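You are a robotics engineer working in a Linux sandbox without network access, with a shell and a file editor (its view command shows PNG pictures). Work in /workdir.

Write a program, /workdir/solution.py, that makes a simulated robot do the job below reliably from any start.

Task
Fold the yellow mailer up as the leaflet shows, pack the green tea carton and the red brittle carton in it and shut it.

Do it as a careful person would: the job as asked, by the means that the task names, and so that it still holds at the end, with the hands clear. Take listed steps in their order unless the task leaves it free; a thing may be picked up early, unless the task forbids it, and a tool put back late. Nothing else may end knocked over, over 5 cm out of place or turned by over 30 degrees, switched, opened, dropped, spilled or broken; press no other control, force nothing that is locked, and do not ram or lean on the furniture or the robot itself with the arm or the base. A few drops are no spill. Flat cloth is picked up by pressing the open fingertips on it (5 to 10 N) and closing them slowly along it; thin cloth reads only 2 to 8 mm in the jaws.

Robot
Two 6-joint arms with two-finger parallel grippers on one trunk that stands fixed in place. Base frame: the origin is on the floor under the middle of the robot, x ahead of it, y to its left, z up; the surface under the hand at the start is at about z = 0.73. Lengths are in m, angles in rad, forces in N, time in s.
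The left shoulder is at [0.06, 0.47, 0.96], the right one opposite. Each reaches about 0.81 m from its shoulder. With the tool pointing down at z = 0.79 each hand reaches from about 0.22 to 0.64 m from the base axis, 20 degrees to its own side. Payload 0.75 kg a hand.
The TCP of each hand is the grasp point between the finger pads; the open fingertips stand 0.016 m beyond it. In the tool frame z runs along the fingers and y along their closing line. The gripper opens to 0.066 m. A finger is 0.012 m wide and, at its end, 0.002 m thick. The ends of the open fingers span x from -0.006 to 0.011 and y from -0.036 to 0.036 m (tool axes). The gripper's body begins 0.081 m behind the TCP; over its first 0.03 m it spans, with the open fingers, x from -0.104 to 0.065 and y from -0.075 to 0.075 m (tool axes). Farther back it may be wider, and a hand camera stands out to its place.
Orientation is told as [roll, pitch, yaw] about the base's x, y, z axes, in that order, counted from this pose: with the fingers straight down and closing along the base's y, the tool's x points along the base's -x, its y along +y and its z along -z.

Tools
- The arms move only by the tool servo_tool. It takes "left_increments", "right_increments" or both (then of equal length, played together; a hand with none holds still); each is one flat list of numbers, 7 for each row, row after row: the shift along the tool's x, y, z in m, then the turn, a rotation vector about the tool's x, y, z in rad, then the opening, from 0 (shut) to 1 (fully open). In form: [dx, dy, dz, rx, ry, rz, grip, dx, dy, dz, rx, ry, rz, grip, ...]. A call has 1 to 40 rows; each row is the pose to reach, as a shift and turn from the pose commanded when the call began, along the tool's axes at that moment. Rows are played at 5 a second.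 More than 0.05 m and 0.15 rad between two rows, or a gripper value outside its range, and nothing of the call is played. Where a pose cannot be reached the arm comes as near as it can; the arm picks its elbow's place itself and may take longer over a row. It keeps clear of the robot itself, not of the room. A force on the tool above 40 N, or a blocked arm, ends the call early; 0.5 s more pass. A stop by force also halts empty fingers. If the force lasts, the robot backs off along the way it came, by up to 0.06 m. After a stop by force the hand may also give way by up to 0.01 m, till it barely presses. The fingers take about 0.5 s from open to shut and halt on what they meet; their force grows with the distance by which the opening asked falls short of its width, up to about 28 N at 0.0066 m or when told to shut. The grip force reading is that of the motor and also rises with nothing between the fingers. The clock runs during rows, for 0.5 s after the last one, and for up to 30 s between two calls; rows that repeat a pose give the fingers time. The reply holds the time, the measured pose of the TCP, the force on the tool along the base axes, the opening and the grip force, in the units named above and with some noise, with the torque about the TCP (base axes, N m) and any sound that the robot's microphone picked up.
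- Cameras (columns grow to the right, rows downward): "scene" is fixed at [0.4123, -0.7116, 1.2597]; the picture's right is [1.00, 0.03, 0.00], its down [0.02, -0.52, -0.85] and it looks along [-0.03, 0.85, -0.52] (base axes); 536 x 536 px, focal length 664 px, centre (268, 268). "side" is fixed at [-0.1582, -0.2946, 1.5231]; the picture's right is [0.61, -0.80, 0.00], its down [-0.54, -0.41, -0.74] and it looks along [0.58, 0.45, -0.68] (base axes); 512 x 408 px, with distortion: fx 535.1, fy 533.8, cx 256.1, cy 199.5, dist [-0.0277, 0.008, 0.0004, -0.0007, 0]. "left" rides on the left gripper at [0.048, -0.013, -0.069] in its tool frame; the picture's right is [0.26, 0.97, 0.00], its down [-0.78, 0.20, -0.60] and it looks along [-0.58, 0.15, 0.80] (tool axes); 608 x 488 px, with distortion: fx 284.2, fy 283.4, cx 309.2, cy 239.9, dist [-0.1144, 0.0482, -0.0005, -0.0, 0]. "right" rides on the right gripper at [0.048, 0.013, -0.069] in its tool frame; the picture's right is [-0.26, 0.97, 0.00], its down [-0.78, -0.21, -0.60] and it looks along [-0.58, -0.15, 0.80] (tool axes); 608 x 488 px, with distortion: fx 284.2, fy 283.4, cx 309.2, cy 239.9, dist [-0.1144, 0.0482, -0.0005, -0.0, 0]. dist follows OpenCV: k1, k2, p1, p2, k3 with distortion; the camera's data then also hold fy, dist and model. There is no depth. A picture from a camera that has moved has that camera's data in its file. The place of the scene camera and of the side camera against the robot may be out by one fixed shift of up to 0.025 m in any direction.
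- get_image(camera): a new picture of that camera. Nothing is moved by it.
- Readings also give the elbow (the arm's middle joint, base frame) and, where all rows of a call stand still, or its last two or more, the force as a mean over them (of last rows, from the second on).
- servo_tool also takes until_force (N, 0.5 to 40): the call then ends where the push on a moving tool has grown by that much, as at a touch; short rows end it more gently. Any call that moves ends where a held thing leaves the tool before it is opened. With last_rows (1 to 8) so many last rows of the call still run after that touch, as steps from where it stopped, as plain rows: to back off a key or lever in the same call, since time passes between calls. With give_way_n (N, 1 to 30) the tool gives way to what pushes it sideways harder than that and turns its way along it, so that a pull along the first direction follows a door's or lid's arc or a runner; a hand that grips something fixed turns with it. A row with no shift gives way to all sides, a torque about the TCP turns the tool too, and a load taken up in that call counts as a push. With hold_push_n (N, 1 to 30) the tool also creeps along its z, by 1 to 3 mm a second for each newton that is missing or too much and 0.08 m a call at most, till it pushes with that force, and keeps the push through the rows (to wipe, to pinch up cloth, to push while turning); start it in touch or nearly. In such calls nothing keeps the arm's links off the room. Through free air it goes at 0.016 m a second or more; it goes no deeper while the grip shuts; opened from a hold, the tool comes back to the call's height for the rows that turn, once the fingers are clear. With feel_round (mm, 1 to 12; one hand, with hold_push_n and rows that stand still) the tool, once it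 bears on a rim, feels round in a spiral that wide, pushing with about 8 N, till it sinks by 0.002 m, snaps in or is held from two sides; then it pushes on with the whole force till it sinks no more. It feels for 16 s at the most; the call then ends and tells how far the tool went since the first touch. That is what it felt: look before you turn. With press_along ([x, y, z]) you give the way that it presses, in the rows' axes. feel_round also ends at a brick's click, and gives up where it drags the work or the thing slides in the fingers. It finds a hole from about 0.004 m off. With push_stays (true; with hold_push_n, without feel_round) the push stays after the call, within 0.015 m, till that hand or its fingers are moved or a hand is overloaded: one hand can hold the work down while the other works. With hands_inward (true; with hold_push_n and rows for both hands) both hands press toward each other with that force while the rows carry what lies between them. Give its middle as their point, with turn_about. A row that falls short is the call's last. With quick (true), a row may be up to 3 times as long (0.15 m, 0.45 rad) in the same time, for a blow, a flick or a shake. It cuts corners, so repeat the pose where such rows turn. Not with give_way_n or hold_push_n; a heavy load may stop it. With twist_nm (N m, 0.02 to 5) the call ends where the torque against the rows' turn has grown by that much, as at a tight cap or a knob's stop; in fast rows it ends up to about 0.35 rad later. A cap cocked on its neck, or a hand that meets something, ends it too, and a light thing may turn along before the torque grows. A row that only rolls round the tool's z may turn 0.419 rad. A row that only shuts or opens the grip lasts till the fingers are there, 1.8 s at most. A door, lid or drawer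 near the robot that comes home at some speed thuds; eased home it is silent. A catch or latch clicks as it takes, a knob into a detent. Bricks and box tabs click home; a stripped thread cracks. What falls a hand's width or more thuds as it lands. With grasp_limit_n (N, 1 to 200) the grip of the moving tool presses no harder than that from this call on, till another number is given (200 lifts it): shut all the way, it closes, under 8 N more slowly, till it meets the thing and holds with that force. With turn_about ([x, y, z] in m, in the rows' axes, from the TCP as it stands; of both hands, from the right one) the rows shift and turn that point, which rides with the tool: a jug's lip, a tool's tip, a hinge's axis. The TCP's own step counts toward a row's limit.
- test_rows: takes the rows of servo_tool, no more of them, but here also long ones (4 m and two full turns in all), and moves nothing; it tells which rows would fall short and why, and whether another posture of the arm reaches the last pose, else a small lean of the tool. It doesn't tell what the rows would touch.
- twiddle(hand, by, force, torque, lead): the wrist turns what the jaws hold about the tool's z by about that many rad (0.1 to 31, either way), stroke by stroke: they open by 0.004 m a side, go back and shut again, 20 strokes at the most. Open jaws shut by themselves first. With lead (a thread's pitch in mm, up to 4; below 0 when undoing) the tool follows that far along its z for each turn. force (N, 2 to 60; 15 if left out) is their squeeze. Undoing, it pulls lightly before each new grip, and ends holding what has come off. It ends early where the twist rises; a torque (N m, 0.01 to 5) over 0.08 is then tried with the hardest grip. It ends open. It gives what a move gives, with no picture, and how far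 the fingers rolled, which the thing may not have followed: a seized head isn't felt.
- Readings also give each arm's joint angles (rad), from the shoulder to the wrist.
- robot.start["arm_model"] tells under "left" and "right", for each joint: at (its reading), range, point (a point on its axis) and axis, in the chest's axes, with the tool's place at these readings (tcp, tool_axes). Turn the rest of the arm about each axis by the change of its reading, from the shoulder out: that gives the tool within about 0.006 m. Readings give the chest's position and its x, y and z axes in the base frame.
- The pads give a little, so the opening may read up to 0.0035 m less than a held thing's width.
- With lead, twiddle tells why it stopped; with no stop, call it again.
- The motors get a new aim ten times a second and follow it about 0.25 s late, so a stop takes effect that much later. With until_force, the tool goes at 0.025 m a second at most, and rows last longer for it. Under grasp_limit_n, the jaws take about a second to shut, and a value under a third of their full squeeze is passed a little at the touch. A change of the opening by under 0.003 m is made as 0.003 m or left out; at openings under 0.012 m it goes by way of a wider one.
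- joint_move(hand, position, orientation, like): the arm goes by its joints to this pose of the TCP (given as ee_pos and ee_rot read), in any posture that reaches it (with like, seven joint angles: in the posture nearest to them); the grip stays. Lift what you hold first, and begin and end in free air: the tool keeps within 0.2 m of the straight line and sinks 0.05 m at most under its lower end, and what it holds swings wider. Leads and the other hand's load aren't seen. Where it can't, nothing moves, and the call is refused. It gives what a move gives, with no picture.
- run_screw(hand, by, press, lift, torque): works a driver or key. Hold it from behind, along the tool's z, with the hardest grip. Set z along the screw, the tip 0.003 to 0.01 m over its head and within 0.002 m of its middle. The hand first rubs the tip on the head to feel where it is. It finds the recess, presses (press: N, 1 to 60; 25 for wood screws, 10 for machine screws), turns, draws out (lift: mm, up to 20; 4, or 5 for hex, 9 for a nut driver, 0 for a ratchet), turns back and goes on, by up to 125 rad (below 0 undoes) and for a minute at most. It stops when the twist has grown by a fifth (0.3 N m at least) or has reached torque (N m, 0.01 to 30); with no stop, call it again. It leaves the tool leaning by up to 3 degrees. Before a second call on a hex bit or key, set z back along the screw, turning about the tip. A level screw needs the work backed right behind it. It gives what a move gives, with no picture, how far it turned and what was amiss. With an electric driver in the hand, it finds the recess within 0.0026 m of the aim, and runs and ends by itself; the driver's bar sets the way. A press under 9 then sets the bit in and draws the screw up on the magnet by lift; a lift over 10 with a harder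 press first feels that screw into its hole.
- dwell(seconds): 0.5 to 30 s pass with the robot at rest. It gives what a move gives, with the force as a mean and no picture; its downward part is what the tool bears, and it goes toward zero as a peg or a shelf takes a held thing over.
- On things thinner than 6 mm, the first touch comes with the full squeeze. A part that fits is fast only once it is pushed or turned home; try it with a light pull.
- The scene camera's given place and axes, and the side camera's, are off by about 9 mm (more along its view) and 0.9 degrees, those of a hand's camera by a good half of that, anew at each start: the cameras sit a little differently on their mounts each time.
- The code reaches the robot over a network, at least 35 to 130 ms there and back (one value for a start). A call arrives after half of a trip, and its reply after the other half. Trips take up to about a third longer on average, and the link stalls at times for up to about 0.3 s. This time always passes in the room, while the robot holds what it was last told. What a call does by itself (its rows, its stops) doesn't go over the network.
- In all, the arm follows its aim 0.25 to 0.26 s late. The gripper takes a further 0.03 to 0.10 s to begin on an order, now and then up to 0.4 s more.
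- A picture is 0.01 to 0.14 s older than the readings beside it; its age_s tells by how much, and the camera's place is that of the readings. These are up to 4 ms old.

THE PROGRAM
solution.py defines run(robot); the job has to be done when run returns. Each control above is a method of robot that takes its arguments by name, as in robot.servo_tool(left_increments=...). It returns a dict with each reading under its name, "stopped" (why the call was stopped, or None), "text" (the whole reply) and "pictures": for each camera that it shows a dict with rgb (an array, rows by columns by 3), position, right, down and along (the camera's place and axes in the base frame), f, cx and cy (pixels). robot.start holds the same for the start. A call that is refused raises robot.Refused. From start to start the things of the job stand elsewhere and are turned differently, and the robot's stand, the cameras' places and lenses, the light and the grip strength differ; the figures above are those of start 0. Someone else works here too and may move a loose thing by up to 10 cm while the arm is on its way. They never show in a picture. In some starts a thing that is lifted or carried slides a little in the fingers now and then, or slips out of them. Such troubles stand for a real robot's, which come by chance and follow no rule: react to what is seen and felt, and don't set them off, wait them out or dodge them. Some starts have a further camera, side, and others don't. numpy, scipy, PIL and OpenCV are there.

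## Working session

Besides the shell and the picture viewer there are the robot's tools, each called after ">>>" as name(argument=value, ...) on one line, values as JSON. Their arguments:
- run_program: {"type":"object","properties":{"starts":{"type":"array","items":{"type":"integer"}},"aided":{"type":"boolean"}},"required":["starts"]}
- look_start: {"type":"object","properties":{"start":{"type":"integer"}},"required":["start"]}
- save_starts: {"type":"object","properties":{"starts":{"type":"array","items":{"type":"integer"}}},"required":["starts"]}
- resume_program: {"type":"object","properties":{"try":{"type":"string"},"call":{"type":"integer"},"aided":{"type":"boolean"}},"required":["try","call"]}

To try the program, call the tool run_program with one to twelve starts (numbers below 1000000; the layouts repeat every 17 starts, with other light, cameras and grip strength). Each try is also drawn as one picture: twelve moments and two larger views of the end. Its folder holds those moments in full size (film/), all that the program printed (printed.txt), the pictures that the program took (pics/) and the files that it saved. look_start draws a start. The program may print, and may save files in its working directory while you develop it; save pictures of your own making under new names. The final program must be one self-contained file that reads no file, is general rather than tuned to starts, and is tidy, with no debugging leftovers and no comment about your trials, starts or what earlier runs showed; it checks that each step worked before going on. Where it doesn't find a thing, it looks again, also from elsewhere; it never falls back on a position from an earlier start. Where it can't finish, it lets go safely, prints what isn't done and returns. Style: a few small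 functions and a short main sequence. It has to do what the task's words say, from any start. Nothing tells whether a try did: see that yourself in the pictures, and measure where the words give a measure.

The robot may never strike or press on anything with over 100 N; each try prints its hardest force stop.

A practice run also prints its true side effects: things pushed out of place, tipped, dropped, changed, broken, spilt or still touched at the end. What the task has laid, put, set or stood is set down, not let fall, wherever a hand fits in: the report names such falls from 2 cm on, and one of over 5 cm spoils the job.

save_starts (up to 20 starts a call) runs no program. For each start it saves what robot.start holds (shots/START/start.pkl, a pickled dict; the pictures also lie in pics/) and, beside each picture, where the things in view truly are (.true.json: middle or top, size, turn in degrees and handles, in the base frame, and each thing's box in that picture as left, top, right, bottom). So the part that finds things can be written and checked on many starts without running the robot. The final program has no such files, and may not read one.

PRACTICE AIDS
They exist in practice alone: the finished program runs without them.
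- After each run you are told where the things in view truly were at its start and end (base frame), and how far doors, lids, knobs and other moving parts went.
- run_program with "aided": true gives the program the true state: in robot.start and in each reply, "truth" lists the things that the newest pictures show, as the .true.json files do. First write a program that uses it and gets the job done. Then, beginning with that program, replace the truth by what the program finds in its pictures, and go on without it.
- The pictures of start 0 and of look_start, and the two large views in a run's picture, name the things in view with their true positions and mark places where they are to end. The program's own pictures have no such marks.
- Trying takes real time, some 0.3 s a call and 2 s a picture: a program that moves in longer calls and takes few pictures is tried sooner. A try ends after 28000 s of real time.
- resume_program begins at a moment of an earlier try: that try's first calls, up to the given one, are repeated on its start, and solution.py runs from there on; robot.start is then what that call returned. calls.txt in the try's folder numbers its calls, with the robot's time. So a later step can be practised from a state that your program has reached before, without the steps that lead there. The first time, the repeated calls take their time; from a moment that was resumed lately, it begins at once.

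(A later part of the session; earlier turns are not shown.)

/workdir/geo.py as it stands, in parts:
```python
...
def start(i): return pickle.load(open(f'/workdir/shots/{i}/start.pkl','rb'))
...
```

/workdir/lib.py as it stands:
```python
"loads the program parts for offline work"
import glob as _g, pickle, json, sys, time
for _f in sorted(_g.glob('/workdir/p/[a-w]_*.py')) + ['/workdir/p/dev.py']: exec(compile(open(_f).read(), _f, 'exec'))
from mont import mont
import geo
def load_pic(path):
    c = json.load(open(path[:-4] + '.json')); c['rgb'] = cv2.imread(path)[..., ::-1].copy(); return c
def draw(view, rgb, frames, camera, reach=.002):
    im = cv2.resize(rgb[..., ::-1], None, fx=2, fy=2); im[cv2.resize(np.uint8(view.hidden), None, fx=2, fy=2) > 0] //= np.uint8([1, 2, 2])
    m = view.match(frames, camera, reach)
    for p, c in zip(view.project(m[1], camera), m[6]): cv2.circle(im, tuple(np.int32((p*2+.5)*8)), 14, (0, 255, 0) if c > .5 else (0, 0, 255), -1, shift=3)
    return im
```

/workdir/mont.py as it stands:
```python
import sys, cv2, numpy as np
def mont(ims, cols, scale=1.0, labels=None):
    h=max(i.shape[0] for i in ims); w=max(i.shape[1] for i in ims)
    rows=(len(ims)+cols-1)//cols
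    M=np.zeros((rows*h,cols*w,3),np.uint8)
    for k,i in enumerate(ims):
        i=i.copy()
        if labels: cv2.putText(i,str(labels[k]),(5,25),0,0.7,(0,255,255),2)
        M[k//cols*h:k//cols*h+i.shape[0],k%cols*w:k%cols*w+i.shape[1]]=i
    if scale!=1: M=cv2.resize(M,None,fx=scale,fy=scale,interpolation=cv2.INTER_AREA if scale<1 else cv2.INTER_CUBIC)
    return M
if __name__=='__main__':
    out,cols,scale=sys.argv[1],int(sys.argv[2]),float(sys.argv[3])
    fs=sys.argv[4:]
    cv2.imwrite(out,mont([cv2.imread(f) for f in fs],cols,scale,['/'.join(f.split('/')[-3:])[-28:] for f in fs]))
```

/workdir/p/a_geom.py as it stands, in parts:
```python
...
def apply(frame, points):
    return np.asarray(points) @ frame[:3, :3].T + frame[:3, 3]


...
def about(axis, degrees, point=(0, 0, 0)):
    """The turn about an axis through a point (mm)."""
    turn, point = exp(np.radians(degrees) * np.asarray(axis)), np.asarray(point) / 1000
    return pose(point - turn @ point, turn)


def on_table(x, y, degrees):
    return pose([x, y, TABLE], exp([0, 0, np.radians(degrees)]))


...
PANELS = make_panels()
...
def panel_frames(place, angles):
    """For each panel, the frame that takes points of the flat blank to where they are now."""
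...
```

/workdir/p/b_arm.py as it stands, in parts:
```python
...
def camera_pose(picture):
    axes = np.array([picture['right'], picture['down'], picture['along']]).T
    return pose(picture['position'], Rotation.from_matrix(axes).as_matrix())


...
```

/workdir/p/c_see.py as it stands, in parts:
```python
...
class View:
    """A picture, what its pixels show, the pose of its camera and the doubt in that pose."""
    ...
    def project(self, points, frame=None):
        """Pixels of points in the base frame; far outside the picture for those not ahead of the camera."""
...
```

>>> run_program(starts=[0,2,4,7,16], aided=true)

```text
start 0: the program crashed; ended at 82 s after 51 calls; force stops 0; side effects: none; picture: runs/032_start0/film.png
truly, at the start (base frame, m): yellow mailer middle [0.307, 0.149, 0.731], turned -114.0 degrees; green tea carton middle [0.305, 0.492, 0.739], turned 93.0 degrees; yellow mailer inside top [0.311, 0.147, 0.733], turned -114.0 degrees; red brittle carton middle [0.423, -0.198, 0.738], turned 137.0 degrees; yellow mailer right outer wall middle [0.256, 0.033, 0.731], turned to -0.0 degrees (shut 90.0, open 0.0); yellow mailer right wall top middle [0.242, 0.001, 0.731], turned to 0.0 degrees (shut 90.0, open 0.0); yellow mailer right back ear middle [0.341, 0.008, 0.731], turned to 0.0 degrees (shut 90.0, open 0.0); yellow mailer right inner wall middle [0.227, -0.032, 0.731], turned to 0.0 degrees (shut 90.0, open 0.0); yellow mailer right front ear middle [0.18, 0.079, 0.731], turned to -0.0 degrees (shut 90.0, open 0.0); yellow mailer back wall middle [0.388, 0.113, 0.731], turned to -0.0 degrees (shut 90.0, open 0.0); yellow mailer right lid wing middle [0.426, -0.02, 0.731], turned to 0.0 degrees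 (shut 90.0, open 0.0); yellow mailer front wall middle [0.226, 0.185, 0.731], turned to 0.0 degrees (shut 90.0, open 0.0); yellow mailer lid middle [0.468, 0.078, 0.731], turned to -0.0 degrees (shut 90.0, open 0.0); yellow mailer left inner wall middle [0.386, 0.329, 0.731], turned to 0.0 degrees (shut 90.0, open 0.0); yellow mailer left front ear middle [0.273, 0.289, 0.731], turned to -0.0 degrees (shut 90.0, open 0.0); yellow mailer left wall top middle [0.372, 0.297, 0.731], turned to 0.0 degrees (shut 90.0, open 0.0)
truly, at the end (base frame, m): yellow mailer middle [0.264, 0.098, 0.732], turned -95.0 degrees; green tea carton middle [0.305, 0.492, 0.739], turned 93.0 degrees; yellow mailer inside top [0.268, 0.098, 0.733], turned -95.0 degrees; red brittle carton middle [0.423, -0.198, 0.738], turned 137.0 degrees; yellow mailer right outer wall middle [0.253, -0.027, 0.732], turned to 0.4 degrees (shut 90.0, open 0.0); yellow mailer back wall middle [0.353, 0.09, 0.732], turned to 0.1 degrees (shut 90.0, open 0.0); yellow mailer right back ear middle [0.341, -0.024, 0.732], turned to 0.5 degrees (shut 90.0, open 0.0); yellow mailer right wall top middle [0.25, -0.063, 0.732], turned to 0.6 degrees (shut 90.0, open 0.0); yellow mailer front wall middle [0.176, 0.106, 0.732], turned to 0.2 degrees (shut 90.0, open 0.0); yellow mailer right front ear middle [0.166, -0.009, 0.732], turned to 0.7 degrees (shut 90.0, open 0.0); yellow mailer left lid wing middle [0.45, 0.187, 0.737], turned to 13.4 degrees (shut 90.0, open 0.0); yellow mailer right inner wall middle [0.246, -0.098, 0.733], turned to 0.7 degrees (shut 90.0, open 0.0); yellow mailer left back ear middle [0.362, 0.205, 0.732], turned to 0.6 degrees (shut 90.0, open 0.0); yellow mailer right lid wing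 middle [0.43, -0.023, 0.732], turned to 1.1 degrees (shut 90.0, open 0.0); yellow mailer lid middle [0.44, 0.082, 0.732], turned to -0.1 degrees (shut 90.0, open 0.0); yellow mailer left inner wall middle [0.282, 0.294, 0.732], turned to 0.4 degrees (shut 90.0, open 0.0)
truly, parts that move: yellow mailer right outer wall turns from 90 (shut) to 0 (open) degrees: -0 at the start, -0 to 0.7 on the way, 0.4 at the end; yellow mailer right wall top turns from 90 (shut) to 0 (open) degrees: 0 at the start, 0 to 0.6 on the way, 0.6 at the end; yellow mailer right back ear turns from 90 (shut) to 0 (open) degrees: 0 at the start, 0 to 0.8 on the way, 0.5 at the end; yellow mailer right inner wall turns from 90 (shut) to 0 (open) degrees: 0 at the start, 0 to 0.7 on the way, 0.7 at the end; yellow mailer right front ear turns from 90 (shut) to 0 (open) degrees: -0 at the start, -0 to 0.7 on the way, 0.7 at the end; yellow mailer back wall turns from 90 (shut) to 0 (open) degrees: -0 at the start, -0 to 0.1 on the way, 0.1 at the end; yellow mailer right lid wing turns from 90 (shut) to 0 (open) degrees: 0 at the start, 0 to 1.1 on the way, 1.1 at the end; yellow mailer front wall turns from 90 (shut) to 0 (open) degrees: 0 at the start, 0 to 0.2 on the way, 0.2 at the end
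Traceback (most recent call last):
  File "solution.py", line 954, in run
    swing_lid(cell, 100, 4); cell.angles['back wall'] = 55; survey(cell, 'left', 'back wall'); keep(cell, 'lid')
                                                            ~~~~~~^^^^^^^^^^^^^^^^^^^^^^^^^^^
  File "solution.py", line 684, in survey
    raise Trouble('the mailer is not seen clearly')
<run_path>.Trouble: the mailer is not seen clearly

start 2: the program ran to its end; ended at 133 s after 89 calls; force stops 0; side effects: gift box is still touched; picture: runs/032_start2/film.png
truly, at the start (base frame, m): yellow mailer middle [0.352, 0.161, 0.731], turned -71.0 degrees; green tea carton middle [0.317, 0.508, 0.739], turned -63.0 degrees; yellow mailer inside top [0.356, 0.162, 0.733], turned -71.0 degrees; red brittle carton middle [0.522, -0.138, 0.738], turned 7.0 degrees; yellow mailer right front ear middle [0.307, 0.024, 0.731], turned to -0.0 degrees (shut 90.0, open 0.0); yellow mailer right outer wall middle [0.393, 0.042, 0.731], turned to -0.0 degrees (shut 90.0, open 0.0); yellow mailer front wall middle [0.268, 0.132, 0.731], turned to 0.0 degrees (shut 90.0, open 0.0); yellow mailer right wall top middle [0.405, 0.008, 0.731], turned to 0.0 degrees (shut 90.0, open 0.0); yellow mailer right inner wall middle [0.416, -0.026, 0.731], turned to 0.0 degrees (shut 90.0, open 0.0); yellow mailer left inner wall middle [0.288, 0.347, 0.731], turned to 0.0 degrees (shut 90.0, open 0.0); yellow mailer left wall top middle [0.3, 0.314, 0.731], turned to 0.0 degrees (shut 90.0, open 0.0); yellow mailer left back ear middle [0.398, 0.298, 0.731], turned to 0.0 degrees (shut 90.0, open 0.0); yellow mailer right back ear middle [0.473, 0.081, 0.731], turned to 0.0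 degrees (shut 90.0, open 0.0); yellow mailer left outer wall middle [0.311, 0.28, 0.731], turned to -0.0 degrees (shut 90.0, open 0.0); yellow mailer left lid wing middle [0.485, 0.318, 0.731], turned to -0.0 degrees (shut 90.0, open 0.0); yellow mailer left front ear middle [0.232, 0.241, 0.731], turned to -0.0 degrees (shut 90.0, open 0.0)
truly, at the end (base frame, m): yellow mailer middle [0.383, 0.123, 0.731], turned -95.0 degrees; green tea carton middle [0.317, 0.508, 0.739], turned -63.0 degrees; yellow mailer inside top [0.387, 0.122, 0.733], turned -95.0 degrees; red brittle carton middle [0.522, -0.138, 0.738], turned 7.0 degrees; yellow mailer right outer wall middle [0.373, -0.003, 0.731], turned to 0.0 degrees (shut 90.0, open 0.0); yellow mailer right back ear middle [0.461, 0.001, 0.732], turned to 1.2 degrees (shut 90.0, open 0.0); yellow mailer right wall top middle [0.37, -0.039, 0.732], turned to 0.1 degrees (shut 90.0, open 0.0); yellow mailer front wall middle [0.327, 0.127, 0.764], turned to 91.1 degrees (shut 90.0, open 0.0); yellow mailer right front ear middle [0.305, 0.018, 0.763], turned to -32.9 degrees (shut 90.0, open 0.0); yellow mailer back wall middle [0.472, 0.116, 0.731], turned to 0.0 degrees (shut 90.0, open 0.0); yellow mailer right inner wall middle [0.367, -0.074, 0.732], turned to -0.0 degrees (shut 90.0, open 0.0); yellow mailer right lid wing middle [0.551, 0.003, 0.732], turned to 0.0 degrees (shut 90.0, open 0.0); yellow mailer left front ear middle [0.323, 0.239, 0.763], turned to -32.9 degrees (shut 90.0, open 0.0); yellow mailer lid middle [0.559, 0.109, 0.732], turned to 0.2 degrees (shut 90.0, open 0.0); yellow mailer left outer wall middle [0.393, 0.248, 0.731], turned to -0.0 degrees (shut 90.0, open 0.0); yellow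 mailer left back ear middle [0.48, 0.23, 0.732], turned to 0.0 degrees (shut 90.0, open 0.0)
truly, parts that move: yellow mailer right front ear turns from 90 (shut) to 0 (open) degrees: -0 at the start, -63.4 to 1.3 on the way, -32.9 at the end; yellow mailer right outer wall turns from 90 (shut) to 0 (open) degrees: -0 at the start, -0 to 0.7 on the way, 0 at the end; yellow mailer front wall turns from 90 (shut) to 0 (open) degrees: 0 at the start, 0 to 156.6 on the way, 91.1 at the end; yellow mailer right wall top turns from 90 (shut) to 0 (open) degrees: 0 at the start, 0 to 0.1 on the way, 0.1 at the end; yellow mailer right inner wall turns from 90 (shut) to 0 (open) degrees: 0 at the start, 0 to 0 on the way, -0 at the end; yellow mailer left inner wall turns from 90 (shut) to 0 (open) degrees: 0 at the start, 0 to 0 on the way, -0 at the end; yellow mailer left wall top turns from 90 (shut) to 0 (open) degrees: 0 at the start, 0 to 0.1 on the way, 0.1 at the end; yellow mailer left back ear turns from 90 (shut) to 0 (open) degrees: 0 at the start, 0 to 0 on the way, 0 at the end

start 4: the program ran to its end; ended at 145 s after 100 calls; force stops 0; side effects: gift box is still touched; gift box right dust is still touched; picture: runs/032_start4/film.png
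truly, at the start (base frame, m): yellow mailer middle [0.328, 0.17, 0.731], turned -83.0 degrees; green tea carton middle [0.412, 0.495, 0.739], turned 140.0 degrees; yellow mailer inside top [0.332, 0.171, 0.733], turned -83.0 degrees; red brittle carton middle [0.463, -0.147, 0.738], turned -22.0 degrees; yellow mailer right inner wall middle [0.35, -0.025, 0.731], turned to 0.0 degrees (shut 90.0, open 0.0); yellow mailer right wall top middle [0.346, 0.01, 0.731], turned to 0.0 degrees (shut 90.0, open 0.0); yellow mailer right outer wall middle [0.342, 0.045, 0.731], turned to -0.0 degrees (shut 90.0, open 0.0); yellow mailer left inner wall middle [0.305, 0.366, 0.731], turned to 0.0 degrees (shut 90.0, open 0.0); yellow mailer left wall top middle [0.309, 0.331, 0.731], turned to 0.0 degrees (shut 90.0, open 0.0); yellow mailer right back ear middle [0.428, 0.066, 0.731], turned to 0.0 degrees (shut 90.0, open 0.0); yellow mailer right front ear middle [0.254, 0.046, 0.731], turned to -0.0 degrees (shut 90.0, open 0.0); yellow mailer left back ear middle [0.402, 0.295, 0.731], turned to 0.0 degrees (shut 90.0, open 0.0); yellow mailer left outer wall middle [0.314, 0.296, 0.731], turned to -0.0 degrees (shut 90.0, open 0.0); yellow mailer left lid wing middle [0.491, 0.296, 0.731], turned to -0.0 degrees (shut 90.0, open 0.0); yellow mailer left front ear middle [0.228, 0.275, 0.731], turned to -0.0 degrees (shut 90.0, open 0.0); yellow mailer right lid wing middle [0.515, 0.085, 0.731], turned to 0.0 degrees (shut 90.0, open 0.0)
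truly, at the end (base frame, m): yellow mailer middle [0.408, 0.122, 0.731], turned -106.0 degrees; green tea carton middle [0.412, 0.495, 0.739], turned 140.0 degrees; yellow mailer inside top [0.412, 0.121, 0.733], turned -106.0 degrees; red brittle carton middle [0.463, -0.147, 0.738], turned -22.0 degrees; yellow mailer right outer wall middle [0.372, 0.001, 0.732], turned to 0.2 degrees (shut 90.0, open 0.0); yellow mailer right back ear middle [0.45, -0.01, 0.754], turned to 0.9 degrees (shut 90.0, open 0.0); yellow mailer right wall top middle [0.362, -0.033, 0.732], turned to 0.1 degrees (shut 90.0, open 0.0); yellow mailer front wall middle [0.354, 0.138, 0.764], turned to 91.3 degrees (shut 90.0, open 0.0); yellow mailer right front ear middle [0.31, 0.035, 0.763], turned to -33.4 degrees (shut 90.0, open 0.0); yellow mailer back wall middle [0.484, 0.1, 0.755], turned to 46.8 degrees (shut 90.0, open 0.0); yellow mailer right inner wall middle [0.352, -0.067, 0.732], turned to -0.0 degrees (shut 90.0, open 0.0); yellow mailer right lid wing middle [0.511, -0.018, 0.819], turned to -0.1 degrees (shut 90.0, open 0.0); yellow mailer lid middle [0.541, 0.083, 0.819], turned to 0.2 degrees (shut 90.0, open 0.0); yellow mailer left front ear middle [0.372, 0.248, 0.763], turned to -33.4 degrees (shut 90.0, open 0.0); yellow mailer left outer wall middle [0.443, 0.243, 0.732], turned to 0.1 degrees (shut 90.0, open 0.0); yellow mailer left back ear middle [0.515, 0.211, 0.754], turned to 0.0 degrees (shut 90.0, open 0.0)
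truly, parts that move: yellow mailer right inner wall turns from 90 (shut) to 0 (open) degrees: 0 at the start, 0 to 0 on the way, -0 at the end; yellow mailer right wall top turns from 90 (shut) to 0 (open) degrees: 0 at the start, 0 to 0.1 on the way, 0.1 at the end; yellow mailer right outer wall turns from 90 (shut) to 0 (open) degrees: -0 at the start, -0 to 0.8 on the way, 0.2 at the end; yellow mailer left inner wall turns from 90 (shut) to 0 (open) degrees: 0 at the start, 0 to 0 on the way, -0 at the end; yellow mailer left wall top turns from 90 (shut) to 0 (open) degrees: 0 at the start, 0 to 0.1 on the way, 0.1 at the end; yellow mailer right back ear turns from 90 (shut) to 0 (open) degrees: 0 at the start, 0 to 1 on the way, 0.9 at the end; yellow mailer right front ear turns from 90 (shut) to 0 (open) degrees: -0 at the start, -64.3 to 0.7 on the way, -33.4 at the end; yellow mailer left back ear turns from 90 (shut) to 0 (open) degrees: 0 at the start, 0 to 0 on the way, 0 at the end

start 7: the program crashed; ended at 35 s after 30 calls; force stops 0; side effects: none; picture: runs/032_start7/film.png
truly, at the start (base frame, m): yellow mailer middle [0.402, 0.142, 0.731], turned -75.0 degrees; green tea carton middle [0.455, 0.463, 0.739], turned 60.0 degrees; yellow mailer inside top [0.406, 0.143, 0.733], turned -75.0 degrees; red brittle carton middle [0.383, -0.189, 0.738], turned -31.0 degrees; yellow mailer right front ear middle [0.348, 0.008, 0.731], turned to -0.0 degrees (shut 90.0, open 0.0); yellow mailer front wall middle [0.317, 0.118, 0.731], turned to 0.0 degrees (shut 90.0, open 0.0); yellow mailer right outer wall middle [0.436, 0.02, 0.731], turned to -0.0 degrees (shut 90.0, open 0.0); yellow mailer right wall top middle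 [0.445, -0.014, 0.731], turned to 0.0 degrees (shut 90.0, open 0.0); yellow mailer right inner wall middle [0.455, -0.048, 0.731], turned to 0.0 degrees (shut 90.0, open 0.0); yellow mailer left inner wall middle [0.35, 0.332, 0.731], turned to 0.0 degrees (shut 90.0, open 0.0); yellow mailer left wall top middle [0.359, 0.298, 0.731], turned to 0.0 degrees (shut 90.0, open 0.0); yellow mailer left front ear middle [0.287, 0.229, 0.731], turned to -0.0 degrees (shut 90.0, open 0.0); yellow mailer left back ear middle [0.456, 0.276, 0.731], turned to 0.0 degrees (shut 90.0, open 0.0); yellow mailer right back ear middle [0.517, 0.054, 0.731], turned to 0.0 degrees (shut 90.0, open 0.0); yellow mailer left outer wall middle [0.369, 0.263, 0.731], turned to -0.0 degrees (shut 90.0, open 0.0); yellow mailer left lid wing middle [0.544, 0.291, 0.731], turned to -0.0 degrees (shut 90.0, open 0.0)
truly, at the end (base frame, m): yellow mailer middle [0.375, 0.127, 0.732], turned -83.0 degrees; green tea carton middle [0.455, 0.463, 0.739], turned 60.0 degrees; yellow mailer inside top [0.379, 0.127, 0.733], turned -83.0 degrees; red brittle carton middle [0.383, -0.189, 0.738], turned -31.0 degrees; yellow mailer left outer wall middle [0.36, 0.252, 0.732], turned to -0.0 degrees (shut 90.0, open 0.0); yellow mailer left wall top middle [0.356, 0.287, 0.732], turned to 0.1 degrees (shut 90.0, open 0.0); yellow mailer right outer wall middle [0.39, 0.001, 0.732], turned to -0.0 degrees (shut 90.0, open 0.0); yellow mailer right wall top middle [0.394, -0.034, 0.732], turned to 0.1 degrees (shut 90.0, open 0.0); yellow mailer right front ear middle [0.302, 0.002, 0.732], turned to 0.0 degrees (shut 90.0, open 0.0); yellow mailer right inner wall middle [0.399, -0.069, 0.732],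 turned to 0.0 degrees (shut 90.0, open 0.0); yellow mailer left inner wall middle [0.352, 0.322, 0.732], turned to 0.0 degrees (shut 90.0, open 0.0); yellow mailer left back ear middle [0.449, 0.251, 0.732], turned to 0.0 degrees (shut 90.0, open 0.0); yellow mailer left front ear middle [0.275, 0.23, 0.732], turned to 0.0 degrees (shut 90.0, open 0.0); yellow mailer right back ear middle [0.476, 0.023, 0.732], turned to 0.0 degrees (shut 90.0, open 0.0); yellow mailer front wall middle [0.287, 0.116, 0.732], turned to 0.0 degrees (shut 90.0, open 0.0); yellow mailer back wall middle [0.464, 0.137, 0.732], turned to -0.0 degrees (shut 90.0, open 0.0)
truly, parts that move: yellow mailer right front ear turns from 90 (shut) to 0 (open) degrees: -0 at the start, -0 to -0 on the way, 0 at the end; yellow mailer front wall turns from 90 (shut) to 0 (open) degrees: 0 at the start, 0 to 0 on the way, 0 at the end; yellow mailer right outer wall turns from 90 (shut) to 0 (open) degrees: -0 at the start, -0 to -0 on the way, -0 at the end; yellow mailer right wall top turns from 90 (shut) to 0 (open) degrees: 0 at the start, 0 to 0.1 on the way, 0.1 at the end; yellow mailer right inner wall turns from 90 (shut) to 0 (open) degrees: 0 at the start, 0 to 0 on the way, 0 at the end; yellow mailer left inner wall turns from 90 (shut) to 0 (open) degrees: 0 at the start, 0 to 0 on the way, 0 at the end; yellow mailer left wall top turns from 90 (shut) to 0 (open) degrees: 0 at the start, 0 to 0.1 on the way, 0.1 at the end; yellow mailer left front ear turns from 90 (shut) to 0 (open) degrees: -0 at the start, -0 to -0 on the way, 0 at the end
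Traceback (most recent call last):
  File "solution.py", line 948, in run
    cell.move(right=press(cell, 'right', 180, 115, -60, 38, 90)); say(cell, 'hold', 'right')
    ~~~~~~~~~^^^^^^^^^^^^^^^^^^^^^^^^^^^^^^^^^^^^^^^^^^^^^^^^^^^
  File "solution.py", line 570, in move
    routes = {side: self.arms[side].route(way) for side, way in keys.items()}
                    ~~~~~~~~~~~~~~~~~~~~~^^^^^
  File "solution.py", line 219, in route
    raise Trouble(f'the {self.side} hand cannot reach {key.pose[:3, 3].round(3)}')
<run_path>.Trouble: the right hand cannot reach [0.6 0.  0.8]

start 16: the program ran to its end; ended at 144 s after 100 calls; force stops 0; side effects: gift box is still touched; picture: runs/032_start16/film.png
truly, at the start (base frame, m): yellow mailer middle [0.319, 0.116, 0.731], turned -104.0 degrees; green tea carton middle [0.356, 0.514, 0.739], turned 146.0 degrees; yellow mailer inside top [0.323, 0.115, 0.733], turned -104.0 degrees; red brittle carton middle [0.37, -0.18, 0.738], turned -123.0 degrees; yellow mailer right outer wall middle [0.288, -0.006, 0.731], turned to -0.0 degrees (shut 90.0, open 0.0); yellow mailer right wall top middle [0.279, -0.041, 0.731], turned to 0.0 degrees (shut 90.0, open 0.0); yellow mailer left inner wall middle [0.368, 0.307, 0.731], turned to 0.0 degrees (shut 90.0, open 0.0); yellow mailer right inner wall middle [0.27, -0.075, 0.731], turned to 0.0 degrees (shut 90.0, open 0.0); yellow mailer left wall top middle [0.359, 0.272, 0.731], turned to 0.0 degrees (shut 90.0, open 0.0); yellow mailer right back ear middle [0.375, -0.018, 0.731], turned to 0.0 degrees (shut 90.0, open 0.0); yellow mailer right front ear middle [0.205, 0.026, 0.731], turned to -0.0 degrees (shut 90.0, open 0.0); yellow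 mailer left outer wall middle [0.35, 0.238, 0.731], turned to -0.0 degrees (shut 90.0, open 0.0); yellow mailer left back ear middle [0.432, 0.205, 0.731], turned to 0.0 degrees (shut 90.0, open 0.0); yellow mailer left front ear middle [0.263, 0.249, 0.731], turned to -0.0 degrees (shut 90.0, open 0.0); yellow mailer back wall middle [0.405, 0.093, 0.731], turned to -0.0 degrees (shut 90.0, open 0.0); yellow mailer front wall middle [0.233, 0.138, 0.731], turned to 0.0 degrees (shut 90.0, open 0.0)
truly, at the end (base frame, m): yellow mailer middle [0.404, 0.122, 0.731], turned -102.0 degrees; green tea carton middle [0.356, 0.514, 0.739], turned 146.0 degrees; yellow mailer inside top [0.408, 0.121, 0.733], turned -102.0 degrees; red brittle carton middle [0.37, -0.18, 0.738], turned -123.0 degrees; yellow mailer right outer wall middle [0.378, -0.001, 0.732], turned to 0.0 degrees (shut 90.0, open 0.0); yellow mailer right back ear middle [0.456, -0.006, 0.755], turned to 0.7 degrees (shut 90.0, open 0.0); yellow mailer right wall top middle [0.371, -0.037, 0.732], turned to 0.0 degrees (shut 90.0, open 0.0); yellow mailer back wall middle [0.481, 0.106, 0.756], turned to 48.5 degrees (shut 90.0, open 0.0); yellow mailer right inner wall middle [0.364, -0.071, 0.732], turned to -0.0 degrees (shut 90.0, open 0.0); yellow mailer right front ear middle [0.295, 0.027, 0.732], turned to 0.8 degrees (shut 90.0, open 0.0); yellow mailer front wall middle [0.317, 0.14, 0.732], turned to 0.0 degrees (shut 90.0, open 0.0); yellow mailer right lid wing middle [0.515, -0.01, 0.822], turned to 0.0 degrees (shut 90.0, open 0.0); yellow mailer lid middle [0.537, 0.094, 0.822], turned to 0.2 degrees (shut 90.0, open 0.0); yellow mailer left front ear middle [0.342, 0.252, 0.732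], turned to 0.0 degrees (shut 90.0, open 0.0); yellow mailer left outer wall middle [0.43, 0.245, 0.732], turned to 0.0 degrees (shut 90.0, open 0.0); yellow mailer left back ear middle [0.503, 0.219, 0.755], turned to 0.0 degrees (shut 90.0, open 0.0)
truly, parts that move: yellow mailer right outer wall turns from 90 (shut) to 0 (open) degrees: -0 at the start, -0 to 0.8 on the way, 0 at the end; yellow mailer right wall top turns from 90 (shut) to 0 (open) degrees: 0 at the start, 0 to 0.1 on the way, 0 at the end; yellow mailer left inner wall turns from 90 (shut) to 0 (open) degrees: 0 at the start, 0 to 0 on the way, -0 at the end; yellow mailer right inner wall turns from 90 (shut) to 0 (open) degrees: 0 at the start, 0 to 0 on the way, -0 at the end; yellow mailer left wall top turns from 90 (shut) to 0 (open) degrees: 0 at the start, 0 to 0 on the way, 0 at the end; yellow mailer right back ear turns from 90 (shut) to 0 (open) degrees: 0 at the start, 0 to 0.7 on the way, 0.7 at the end; yellow mailer right front ear turns from 90 (shut) to 0 (open) degrees: -0 at the start, -0 to 0.8 on the way, 0.8 at the end; yellow mailer left outer wall turns from 90 (shut) to 0 (open) degrees: -0 at the start, -0 to -0 on the way, 0 at the end
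```

```bash
cd /workdir; for n in 0 2 4 16; do echo == $n; grep -v STATE runs/032_start$n/log.txt | cut -c1-170 | sed 's/  */ /g'; done
```

```text
== 0
misfit [1.4 0.7 0.5 0.6 0.5 0.3 0.9 0.8 0.7 0.5 0.5 0.7]
30 SEE 254 0.84 [311.3 128.9 -6.6] moved [ 3.8 8.9 -6.6] vs true [ 0.3 -3.1 0.4] 
31 t44 hold tip [ 178. -112.8 5. ] err [-2. 2.2 2.4] w 0 | [311. 132.] -7 | 
36 SEE 168 0.83 [311.6 130.2 -6.4] moved [0.3 1.4 0.1] vs true [ 0.6 -1.8 0.6] 
37 t53 pried tip [184.3 95.6 38.1] err [ -2.7 8.3 -11. ] w 66 | [310. 131.] -6 | LLW 35 RBE 0.8 ROW 0.7
42 SEE 172 0.79 [311. 129.1 -6.1] moved [-0.6 -1.1 0.3] vs true [ 1. -1.9 -0.1] LLW 12
TEXT 43 ["right hand out of reach, approached as far as the arm can: row 36 (row 36: the arm would meet the robot's body; short by 0.024 m and 0.0 rad)"]
TEXT 44 ["right hand out of reach, approached as far as the arm can: row 1 (row 1: the arm would meet the robot's body; short by 0.016 m and 0.035 rad)"]
44 t65 hold tip [-23.4 -86.4 35.8] err [ 1.6 -16.4 33.2] w 0 | [310. 131.] -6 | LLW 13 RFE 0.6 RBE 0.8 ROW 0.7
46 t79 swung tip [ 3.5 68.7 112.2] err [ 3. -0.2 3.4] w 66 | [264. 98.] -5 | LBE 0.6 LLW 13 RFE 0.7 RBE 0.5 RWT 0.6 RIW 0.7
51 SEE -33 0.18 [329.3 125.3 -97.5] moved [ 18.3 -3.8 -91.4] vs true [ 65.3 27.3 -92.5] BW 30(0) LLW 12
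== 2
misfit [0.4 0.9 0.4 0.8 0.3 0.5 0.1 1.2 0.3 0.8 0.3 0.4]
30 SEE 239 0.82 [356.3 124.1 4.6] moved [1.2 4.1 4.6] vs true [-0.7 -0.9 -0.4] 
31 t41 hold tip [ 178.9 -110.6 5.3] err [-1.1 4.4 2.7] w 0 | [358. 125.] 5 | 
36 SEE 111 0.69 [357.7 124.3 5.1] moved [1.4 0.2 0.4] vs true [-0.3 -0.7 0.1] 
37 t48 pried tip [177.3 77.8 39.7] err [-9.7 -9.5 -9.4] w 66 | [358. 125.] 5 | LLW 9.1 RBE 1.4 ROW 0.7
42 SEE 125 0.71 [357.6 123.9 5.2] moved [-0.1 -0.4 0.1] vs true [-0.4 -1.1 0.2] LLW 9
44 t60 hold tip [-25.7 -68.5 6.5] err [-0.7 1.5 3.9] w 0 | [358. 126.] 5 | LLW 9.1 RFE 1.3 RBE 1.4 ROW 0.5
46 t74 swung tip [ 2.3 69. 110.5] err [1.8 0.1 1.7] w 66 | [362. 125.] 2 | BW 1.1 LLW? 9.1 RFE 1.3 RBE 1.3
51 SEE 123 0.63 [362.4 124.3 1.9] moved [ 4.8 0.4 -3.3] vs true [ 0.4 -0.7 -0.1] LLW 10(34)
58 SEE 215 0.76 [363.3 121.4 0.5] moved [-3.7 1.4 0.5] vs true [-0.7 -0.6 -0.5] LLW 11(34)
60 t97 hold tip [ 24.8 -72.5 2.8] err [-3.2 0.5 0.2] w 0 | [364. 122.] 1 | BW 0.5 LLW? 34 RFE 1.3 RBE 1.3
65 SEE 155 0.75 [363.3 121.8 0.5] moved [-0. 0.5 -0. ] vs true [-0.7 -0.2 -0.5] LLW 14(34)
66 t104 pried tip [-51.2 -19.5 46.4] err [16.3 15.5 -9. ] w 66 | [372. 123.] -1 | FW 4.2 LLW? 34 RFE 1.3 RBE 1.3
71 SEE 182 0.79 [371. 122.4 -1.2] moved [ 7.7 0.5 -1.7] vs true [-1. -0.6 -0.2] FW 4 LLW 34
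76 SEE 183 0.81 [370.8 122.1 -1.2] moved [-0.2 -0.3 -0. ] vs true [-1.2 -0.9 -0.2] FW 4 LLW 34
77 t114 pried tip [-63.8 -23.5 43.3] err [ 3.7 11.5 -12.2] w 66 | [383. 123.] -5 | FW 40 LLW? 34 RFE 1.2 RBE 1.2
82 SEE 180 0.79 [382. 122.6 -4.6] moved [11.2 0.5 -3.4] vs true [-1. -0.4 0.4] FW 15 LLW 34
84 t131 over tip [ 16.2 -34.4 27.5] err [-4.1 -1.3 1.9] w 66 | [383. 123.] -5 | FW 157 LFE -63 LLW? 34 RFE -63 RBE 1.2
89 SEE 160 0.63 [382.7 122.6 -4.6] moved [ 0.6 0. -0. ] vs true [-0.3 -0.4 0.4] FW 102(91) LFE -0(-33) LLW 34 RFE 1(-33)
== 4
misfit [0.2 0.6 0.3 0.8 0.4 1. 0.3 0.7 0.3 0.6 0.4 0.6]
30 SEE 302 0.86 [335.9 126.2 1.3] moved [0.9 6.2 1.3] vs true [ 1.9 -2.8 -0.7] 
31 t42 hold tip [ 179.5 -114.1 5.4] err [-0.5 0.9 2.8] w 0 | [334. 129.] 2 | 
36 SEE 164 0.82 [336.7 126.2 1.4] moved [ 0.8 -0. 0.1] vs true [ 2.7 -2.8 -0.6] 
37 t49 pried tip [185. 94.1 39.8] err [-2. 6.8 -9.3] w 66 | [334. 129.] 2 | LLW 37 RBE 1.0 ROW 0.8
42 SEE 180 0.83 [336.9 126.1 1.4] moved [ 0.2 -0.1 0. ] vs true [ 2.9 -2.9 -0.6] LLW 14
44 t62 hold tip [-23.7 -68.7 6.2] err [1.3 1.3 3.6] w 0 | [334. 130.] 2 | LLW 13 RFE 0.7 RBE 1.0 ROW 0.6
46 t76 swung tip [ 8.3 71. 112.1] err [7.8 2.2 3.3] w 66 | [337. 129.] 0 | BW 102 lid 4.9 LLW 16 RFE 0.7 RBE 1.0 ROW 0.6
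51 SEE 124 0.75 [339.9 127.1 -0.6] moved [ 3. 1. -2.] vs true [ 2.9 -1.9 -0.6] BW 51 lid 1(5) LLW 16
58 SEE 265 0.81 [362.1 123. -1. ] moved [-4.9 3. -1. ] vs true [ 2.1 -2. -0. ] BW 49 LLW 16
60 t98 hold tip [ 27.7 -73. 2.4] err [-0.3 0. -0.2] w 0 | [360. 126.] -1 | BW 49 lid 0.6 LLW? 15 RFE 0.7 RBE 0.9
65 SEE 155 0.85 [361.5 123.5 -1. ] moved [-0.6 0.5 0. ] vs true [ 1.5 -2.5 -0. ] BW 49 LLW 16
66 t106 pried tip [-51.9 -19.2 47.8] err [15.6 15.8 -7.7] w 66 | [372. 127.] -4 | BW 48 LLW? 15 RFE 0.7 RBE 0.9
71 SEE 154 0.84 [373.4 123.9 -4.5] moved [11.9 0.4 -3.5] vs true [ 1.4 -3.1 -0.5] BW 48 LLW 16
76 SEE 153 0.83 [373.5 123.8 -4.5] moved [ 0.2 -0.1 0. ] vs true [ 1.5 -3.2 -0.5] BW 48 LLW 16
77 t116 pried tip [-50.7 -16.6 46.1] err [16.8 18.4 -9.4] w 66 | [388. 126.] -10 | FW 4.3 BW 48 LLW? 15 RFE 0.7 RBE 0.9
82 SEE 145 0.81 [389. 122.6 -9.9] moved [15.5 -1.2 -5.4] vs true [ 1. -3.4 0.1] FW 4 BW 48 LLW 16
87 SEE 142 0.81 [389.2 122.6 -9.9] moved [ 0.2 -0. 0. ] vs true [ 1.2 -3.4 0.1] FW 4 BW 48 LLW 16
88 t126 pried tip [-59.1 -17.6 41.3] err [ 8.4 17.4 -14.1] w 66 | [408. 122.] -16 | FW 36 BW 47 LLW? 15 RFE 0.7 RBE 0.9
93 SEE 155 0.82 [408.9 119.6 -16.5] moved [19.7 -3. -6.6] vs true [ 0.9 -2.4 -0.5] FW 13 BW 47 LLW 16
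95 t142 over tip [ 14.6 -34.5 26.4] err [-5.7 -1.3 0.9] w 66 | [408. 122.] -16 | FW 157 BW 47 LFE -64 LLW? 15 RFE -64 RBE 0.9
100 SEE 103 0.68 [410.9 119.1 -16.6] moved [ 2. -0.4 -0.1] vs true [ 2.9 -2.9 -0.6] FW 90 BW 47 LFE 1(-33) LLW 16 RFE 0(-33)
== 16
misfit [0.5 1.4 0.5 0.6 0.7 0.3 0.7 0.9 0.7 0.5 0.5 0.7]
30 SEE 268 0.89 [319.1 119.8 -2.7] moved [ 0.5 -0.2 -2.7] vs true [-5.9 -2.2 -0.7] 
31 t42 hold tip [ 178.9 -112.2 4.6] err [-1.1 2.8 2. ] w 0 | [325. 122.] -2 | 
36 SEE 159 0.86 [320.1 120.9 -2.6] moved [0.9 1.1 0.1] vs true [-4.9 -1.1 -0.6] 
37 t50 pried tip [183.5 93. 40.4] err [-3.5 5.7 -8.7] w 66 | [324. 121.] -2 | LLW 38 RBE 0.7 ROW 0.7
42 SEE 168 0.85 [319.3 119.5 -2.2] moved [-0.8 -1.4 0.4] vs true [-4.7 -1.5 -0.2] LLW 14
44 t62 hold tip [-23.8 -68.7 5.2] err [1.2 1.3 2.6] w 0 | [324. 121.] -2 | LLW 14 RFE 0.6 RBE 0.7 ROW 0.6
46 t76 swung tip [ 9.4 72.6 111.9] err [8.9 3.8 3.1] w 66 | [329. 119.] -5 tilt 1 | BW 104 lid 5.3 LLW 17 RFE 0.7 RBE 0.7 ROW 0.6
51 SEE 123 0.76 [324.5 117.1 -5.8] moved [ 5.2 -2.4 -3.6] vs true [-4.5 -1.9 -0.8] BW 52 lid 1(5) LLW 17
58 SEE 242 0.87 [361.6 122.5 -1.5] moved [-5.4 2.5 -1.5] vs true [-5.4 -2.5 -0.5] BW 50(52) lid 0(5) LLW 16
60 t98 hold tip [ 26.9 -72.2 1.9] err [-1.1 0.8 -0.7] w 0 | [367. 125.] -1 | BW 50 LLW? 16 RFE 0.8 RBE 0.7
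65 SEE 168 0.86 [362.7 122.4 -1.5] moved [ 1.1 -0.1 0. ] vs true [-4.3 -2.6 -0.5] BW 50 LLW 16
66 t105 pried tip [-50.9 -20.4 48.1] err [16.6 14.6 -7.3] w 66 | [375. 125.] -3 | FW 1.1 BW 49 LLW? 16 RFE 0.8 RBE 0.7
71 SEE 167 0.87 [370.5 122. -3.3] moved [ 7.8 -0.4 -1.8] vs true [-4.5 -3. -0.3] BW 49 LLW 16
76 SEE 168 0.86 [370.4 122.3 -3.3] moved [-0.1 0.3 0. ] vs true [-4.6 -2.7 -0.3] BW 49 LLW 16
77 t115 pried tip [-47.8 -17.1 47.1] err [19.7 17.9 -8.3] w 66 | [390. 124.] -7 | BW 49 LLW? 16 RFE 0.8 RBE 0.7
82 SEE 168 0.86 [385.5 120.4 -7.5] moved [15.1 -1.9 -4.2] vs true [-4.5 -3.6 -0.5] BW 49 LLW 16
87 SEE 169 0.86 [385.5 120.5 -7.5] moved [0. 0.1 0. ] vs true [-4.5 -3.5 -0.5] BW 49 LLW 16
88 t125 pried tip [-47.7 -13.9 46.9] err [19.8 21.1 -8.6] w 66 | [403. 122.] -11 | BW 49 LLW? 16 RFE 0.8 RBE 0.7
93 SEE 171 0.85 [398.1 118.5 -11.5] moved [12.6 -2. -4. ] vs true [-4.9 -3.5 -0.5] BW 49 LLW 16
95 t142 over tip [ 22.7 -31.5 25.3] err [ 2.4 1.7 -0.2] w 66 | [404. 122.] -12 | BW 48 LLW? 16 RFE 0.8 RBE 0.7
100 SEE 198 0.86 [399.4 119. -12.2] moved [ 1.3 0.5 -0.7] vs true [-4.6 -3. -0.2] BW 49 LLW 16
```

```bash
cd /workdir
cat > t6.py <<'EOF'
from lib import *
ims = []
for n in (14, 5):
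    st = geo.start(n)
    for c in ('scene', 'side'):
        if c not in st['pictures']: continue
        p = st['pictures'][c]; v = View(p, camera_pose(p), (0, 0)); im = p['rgb'][..., ::-1].copy()
        for place, ang, col in ((on_table(.32, .12, 0), {}, (255, 255, 0)), (on_table(.41, .12, 0), {'back wall': 49}, (0, 0, 255))):
            for name, f in panel_frames(place, ang).items():
                cv2.polylines(im, [np.int32(v.project(apply(f, np.pad(np.array(PANELS[name].outline)/1000, ((0, 0), (0, 1))))))], True, col)
        ims.append(cv2.resize(im, (440, 400)))
cv2.imwrite('v/a.png', np.hstack(ims))
EOF
python3 t6.py
```

```text
(no output)
```

View /workdir/v/a.png

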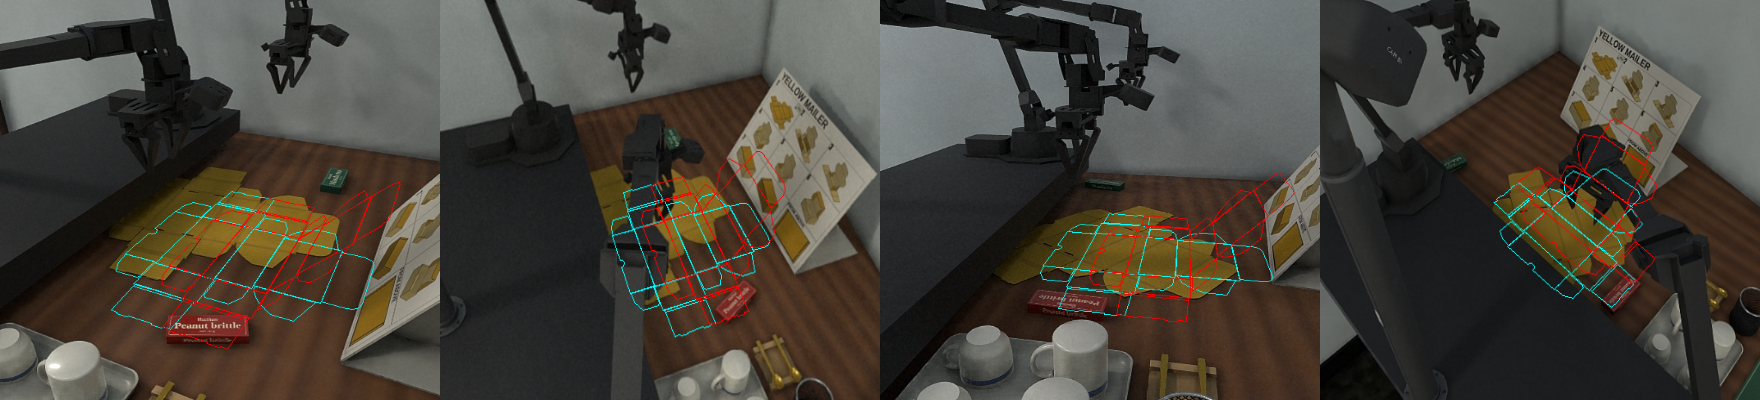

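```bash
cd /workdir && cat > t7.py <<'EOF'
from lib import *
np.set_printoptions(precision=3)
for n, px in ((14, [(722-440,172),(795-440,273),(878-440,143),(768-440,67)]), (5, [(1561-1320,118),(1657-1320,190),(1700-1320,97),(1591-1320,26)])):
    p = geo.start(n)['pictures']['side']; v = View(p, camera_pose(p), (0, 0)); px = np.array(px)*[p['rgb'].shape[1]/440, p['rgb'].shape[0]/400]
    def C(q):
        x, y, yaw, lean, w, h = q; f = on_table(x, y, yaw) @ about((0, 1, 0), lean)
        return apply(f, [(0, w/2, 0), (0, -w/2, 0), (0, -w/2, h), (0, w/2, h)])
    s = least_squares(lambda q: (v.project(C(q))-px).ravel(), [.62, .1, 0, 25, .3, .22]); print(n, s.x, s.cost, C(s.x).round(3).tolist())
EOF
python3 t7.py
```

```text
14 [ 0.603  0.135  9.882 25.443  0.376  0.342] 57.41861192495856 [[0.57, 0.32, 0.73], [0.635, -0.051, 0.73], [0.779, -0.026, 1.038], [0.715, 0.345, 1.038]]
5 [ 0.665  0.236 -3.788 24.334  0.432  0.289] 5.357287736037008 [[0.68, 0.451, 0.73], [0.651, 0.02, 0.73], [0.77, 0.012, 0.993], [0.798, 0.443, 0.993]]
```

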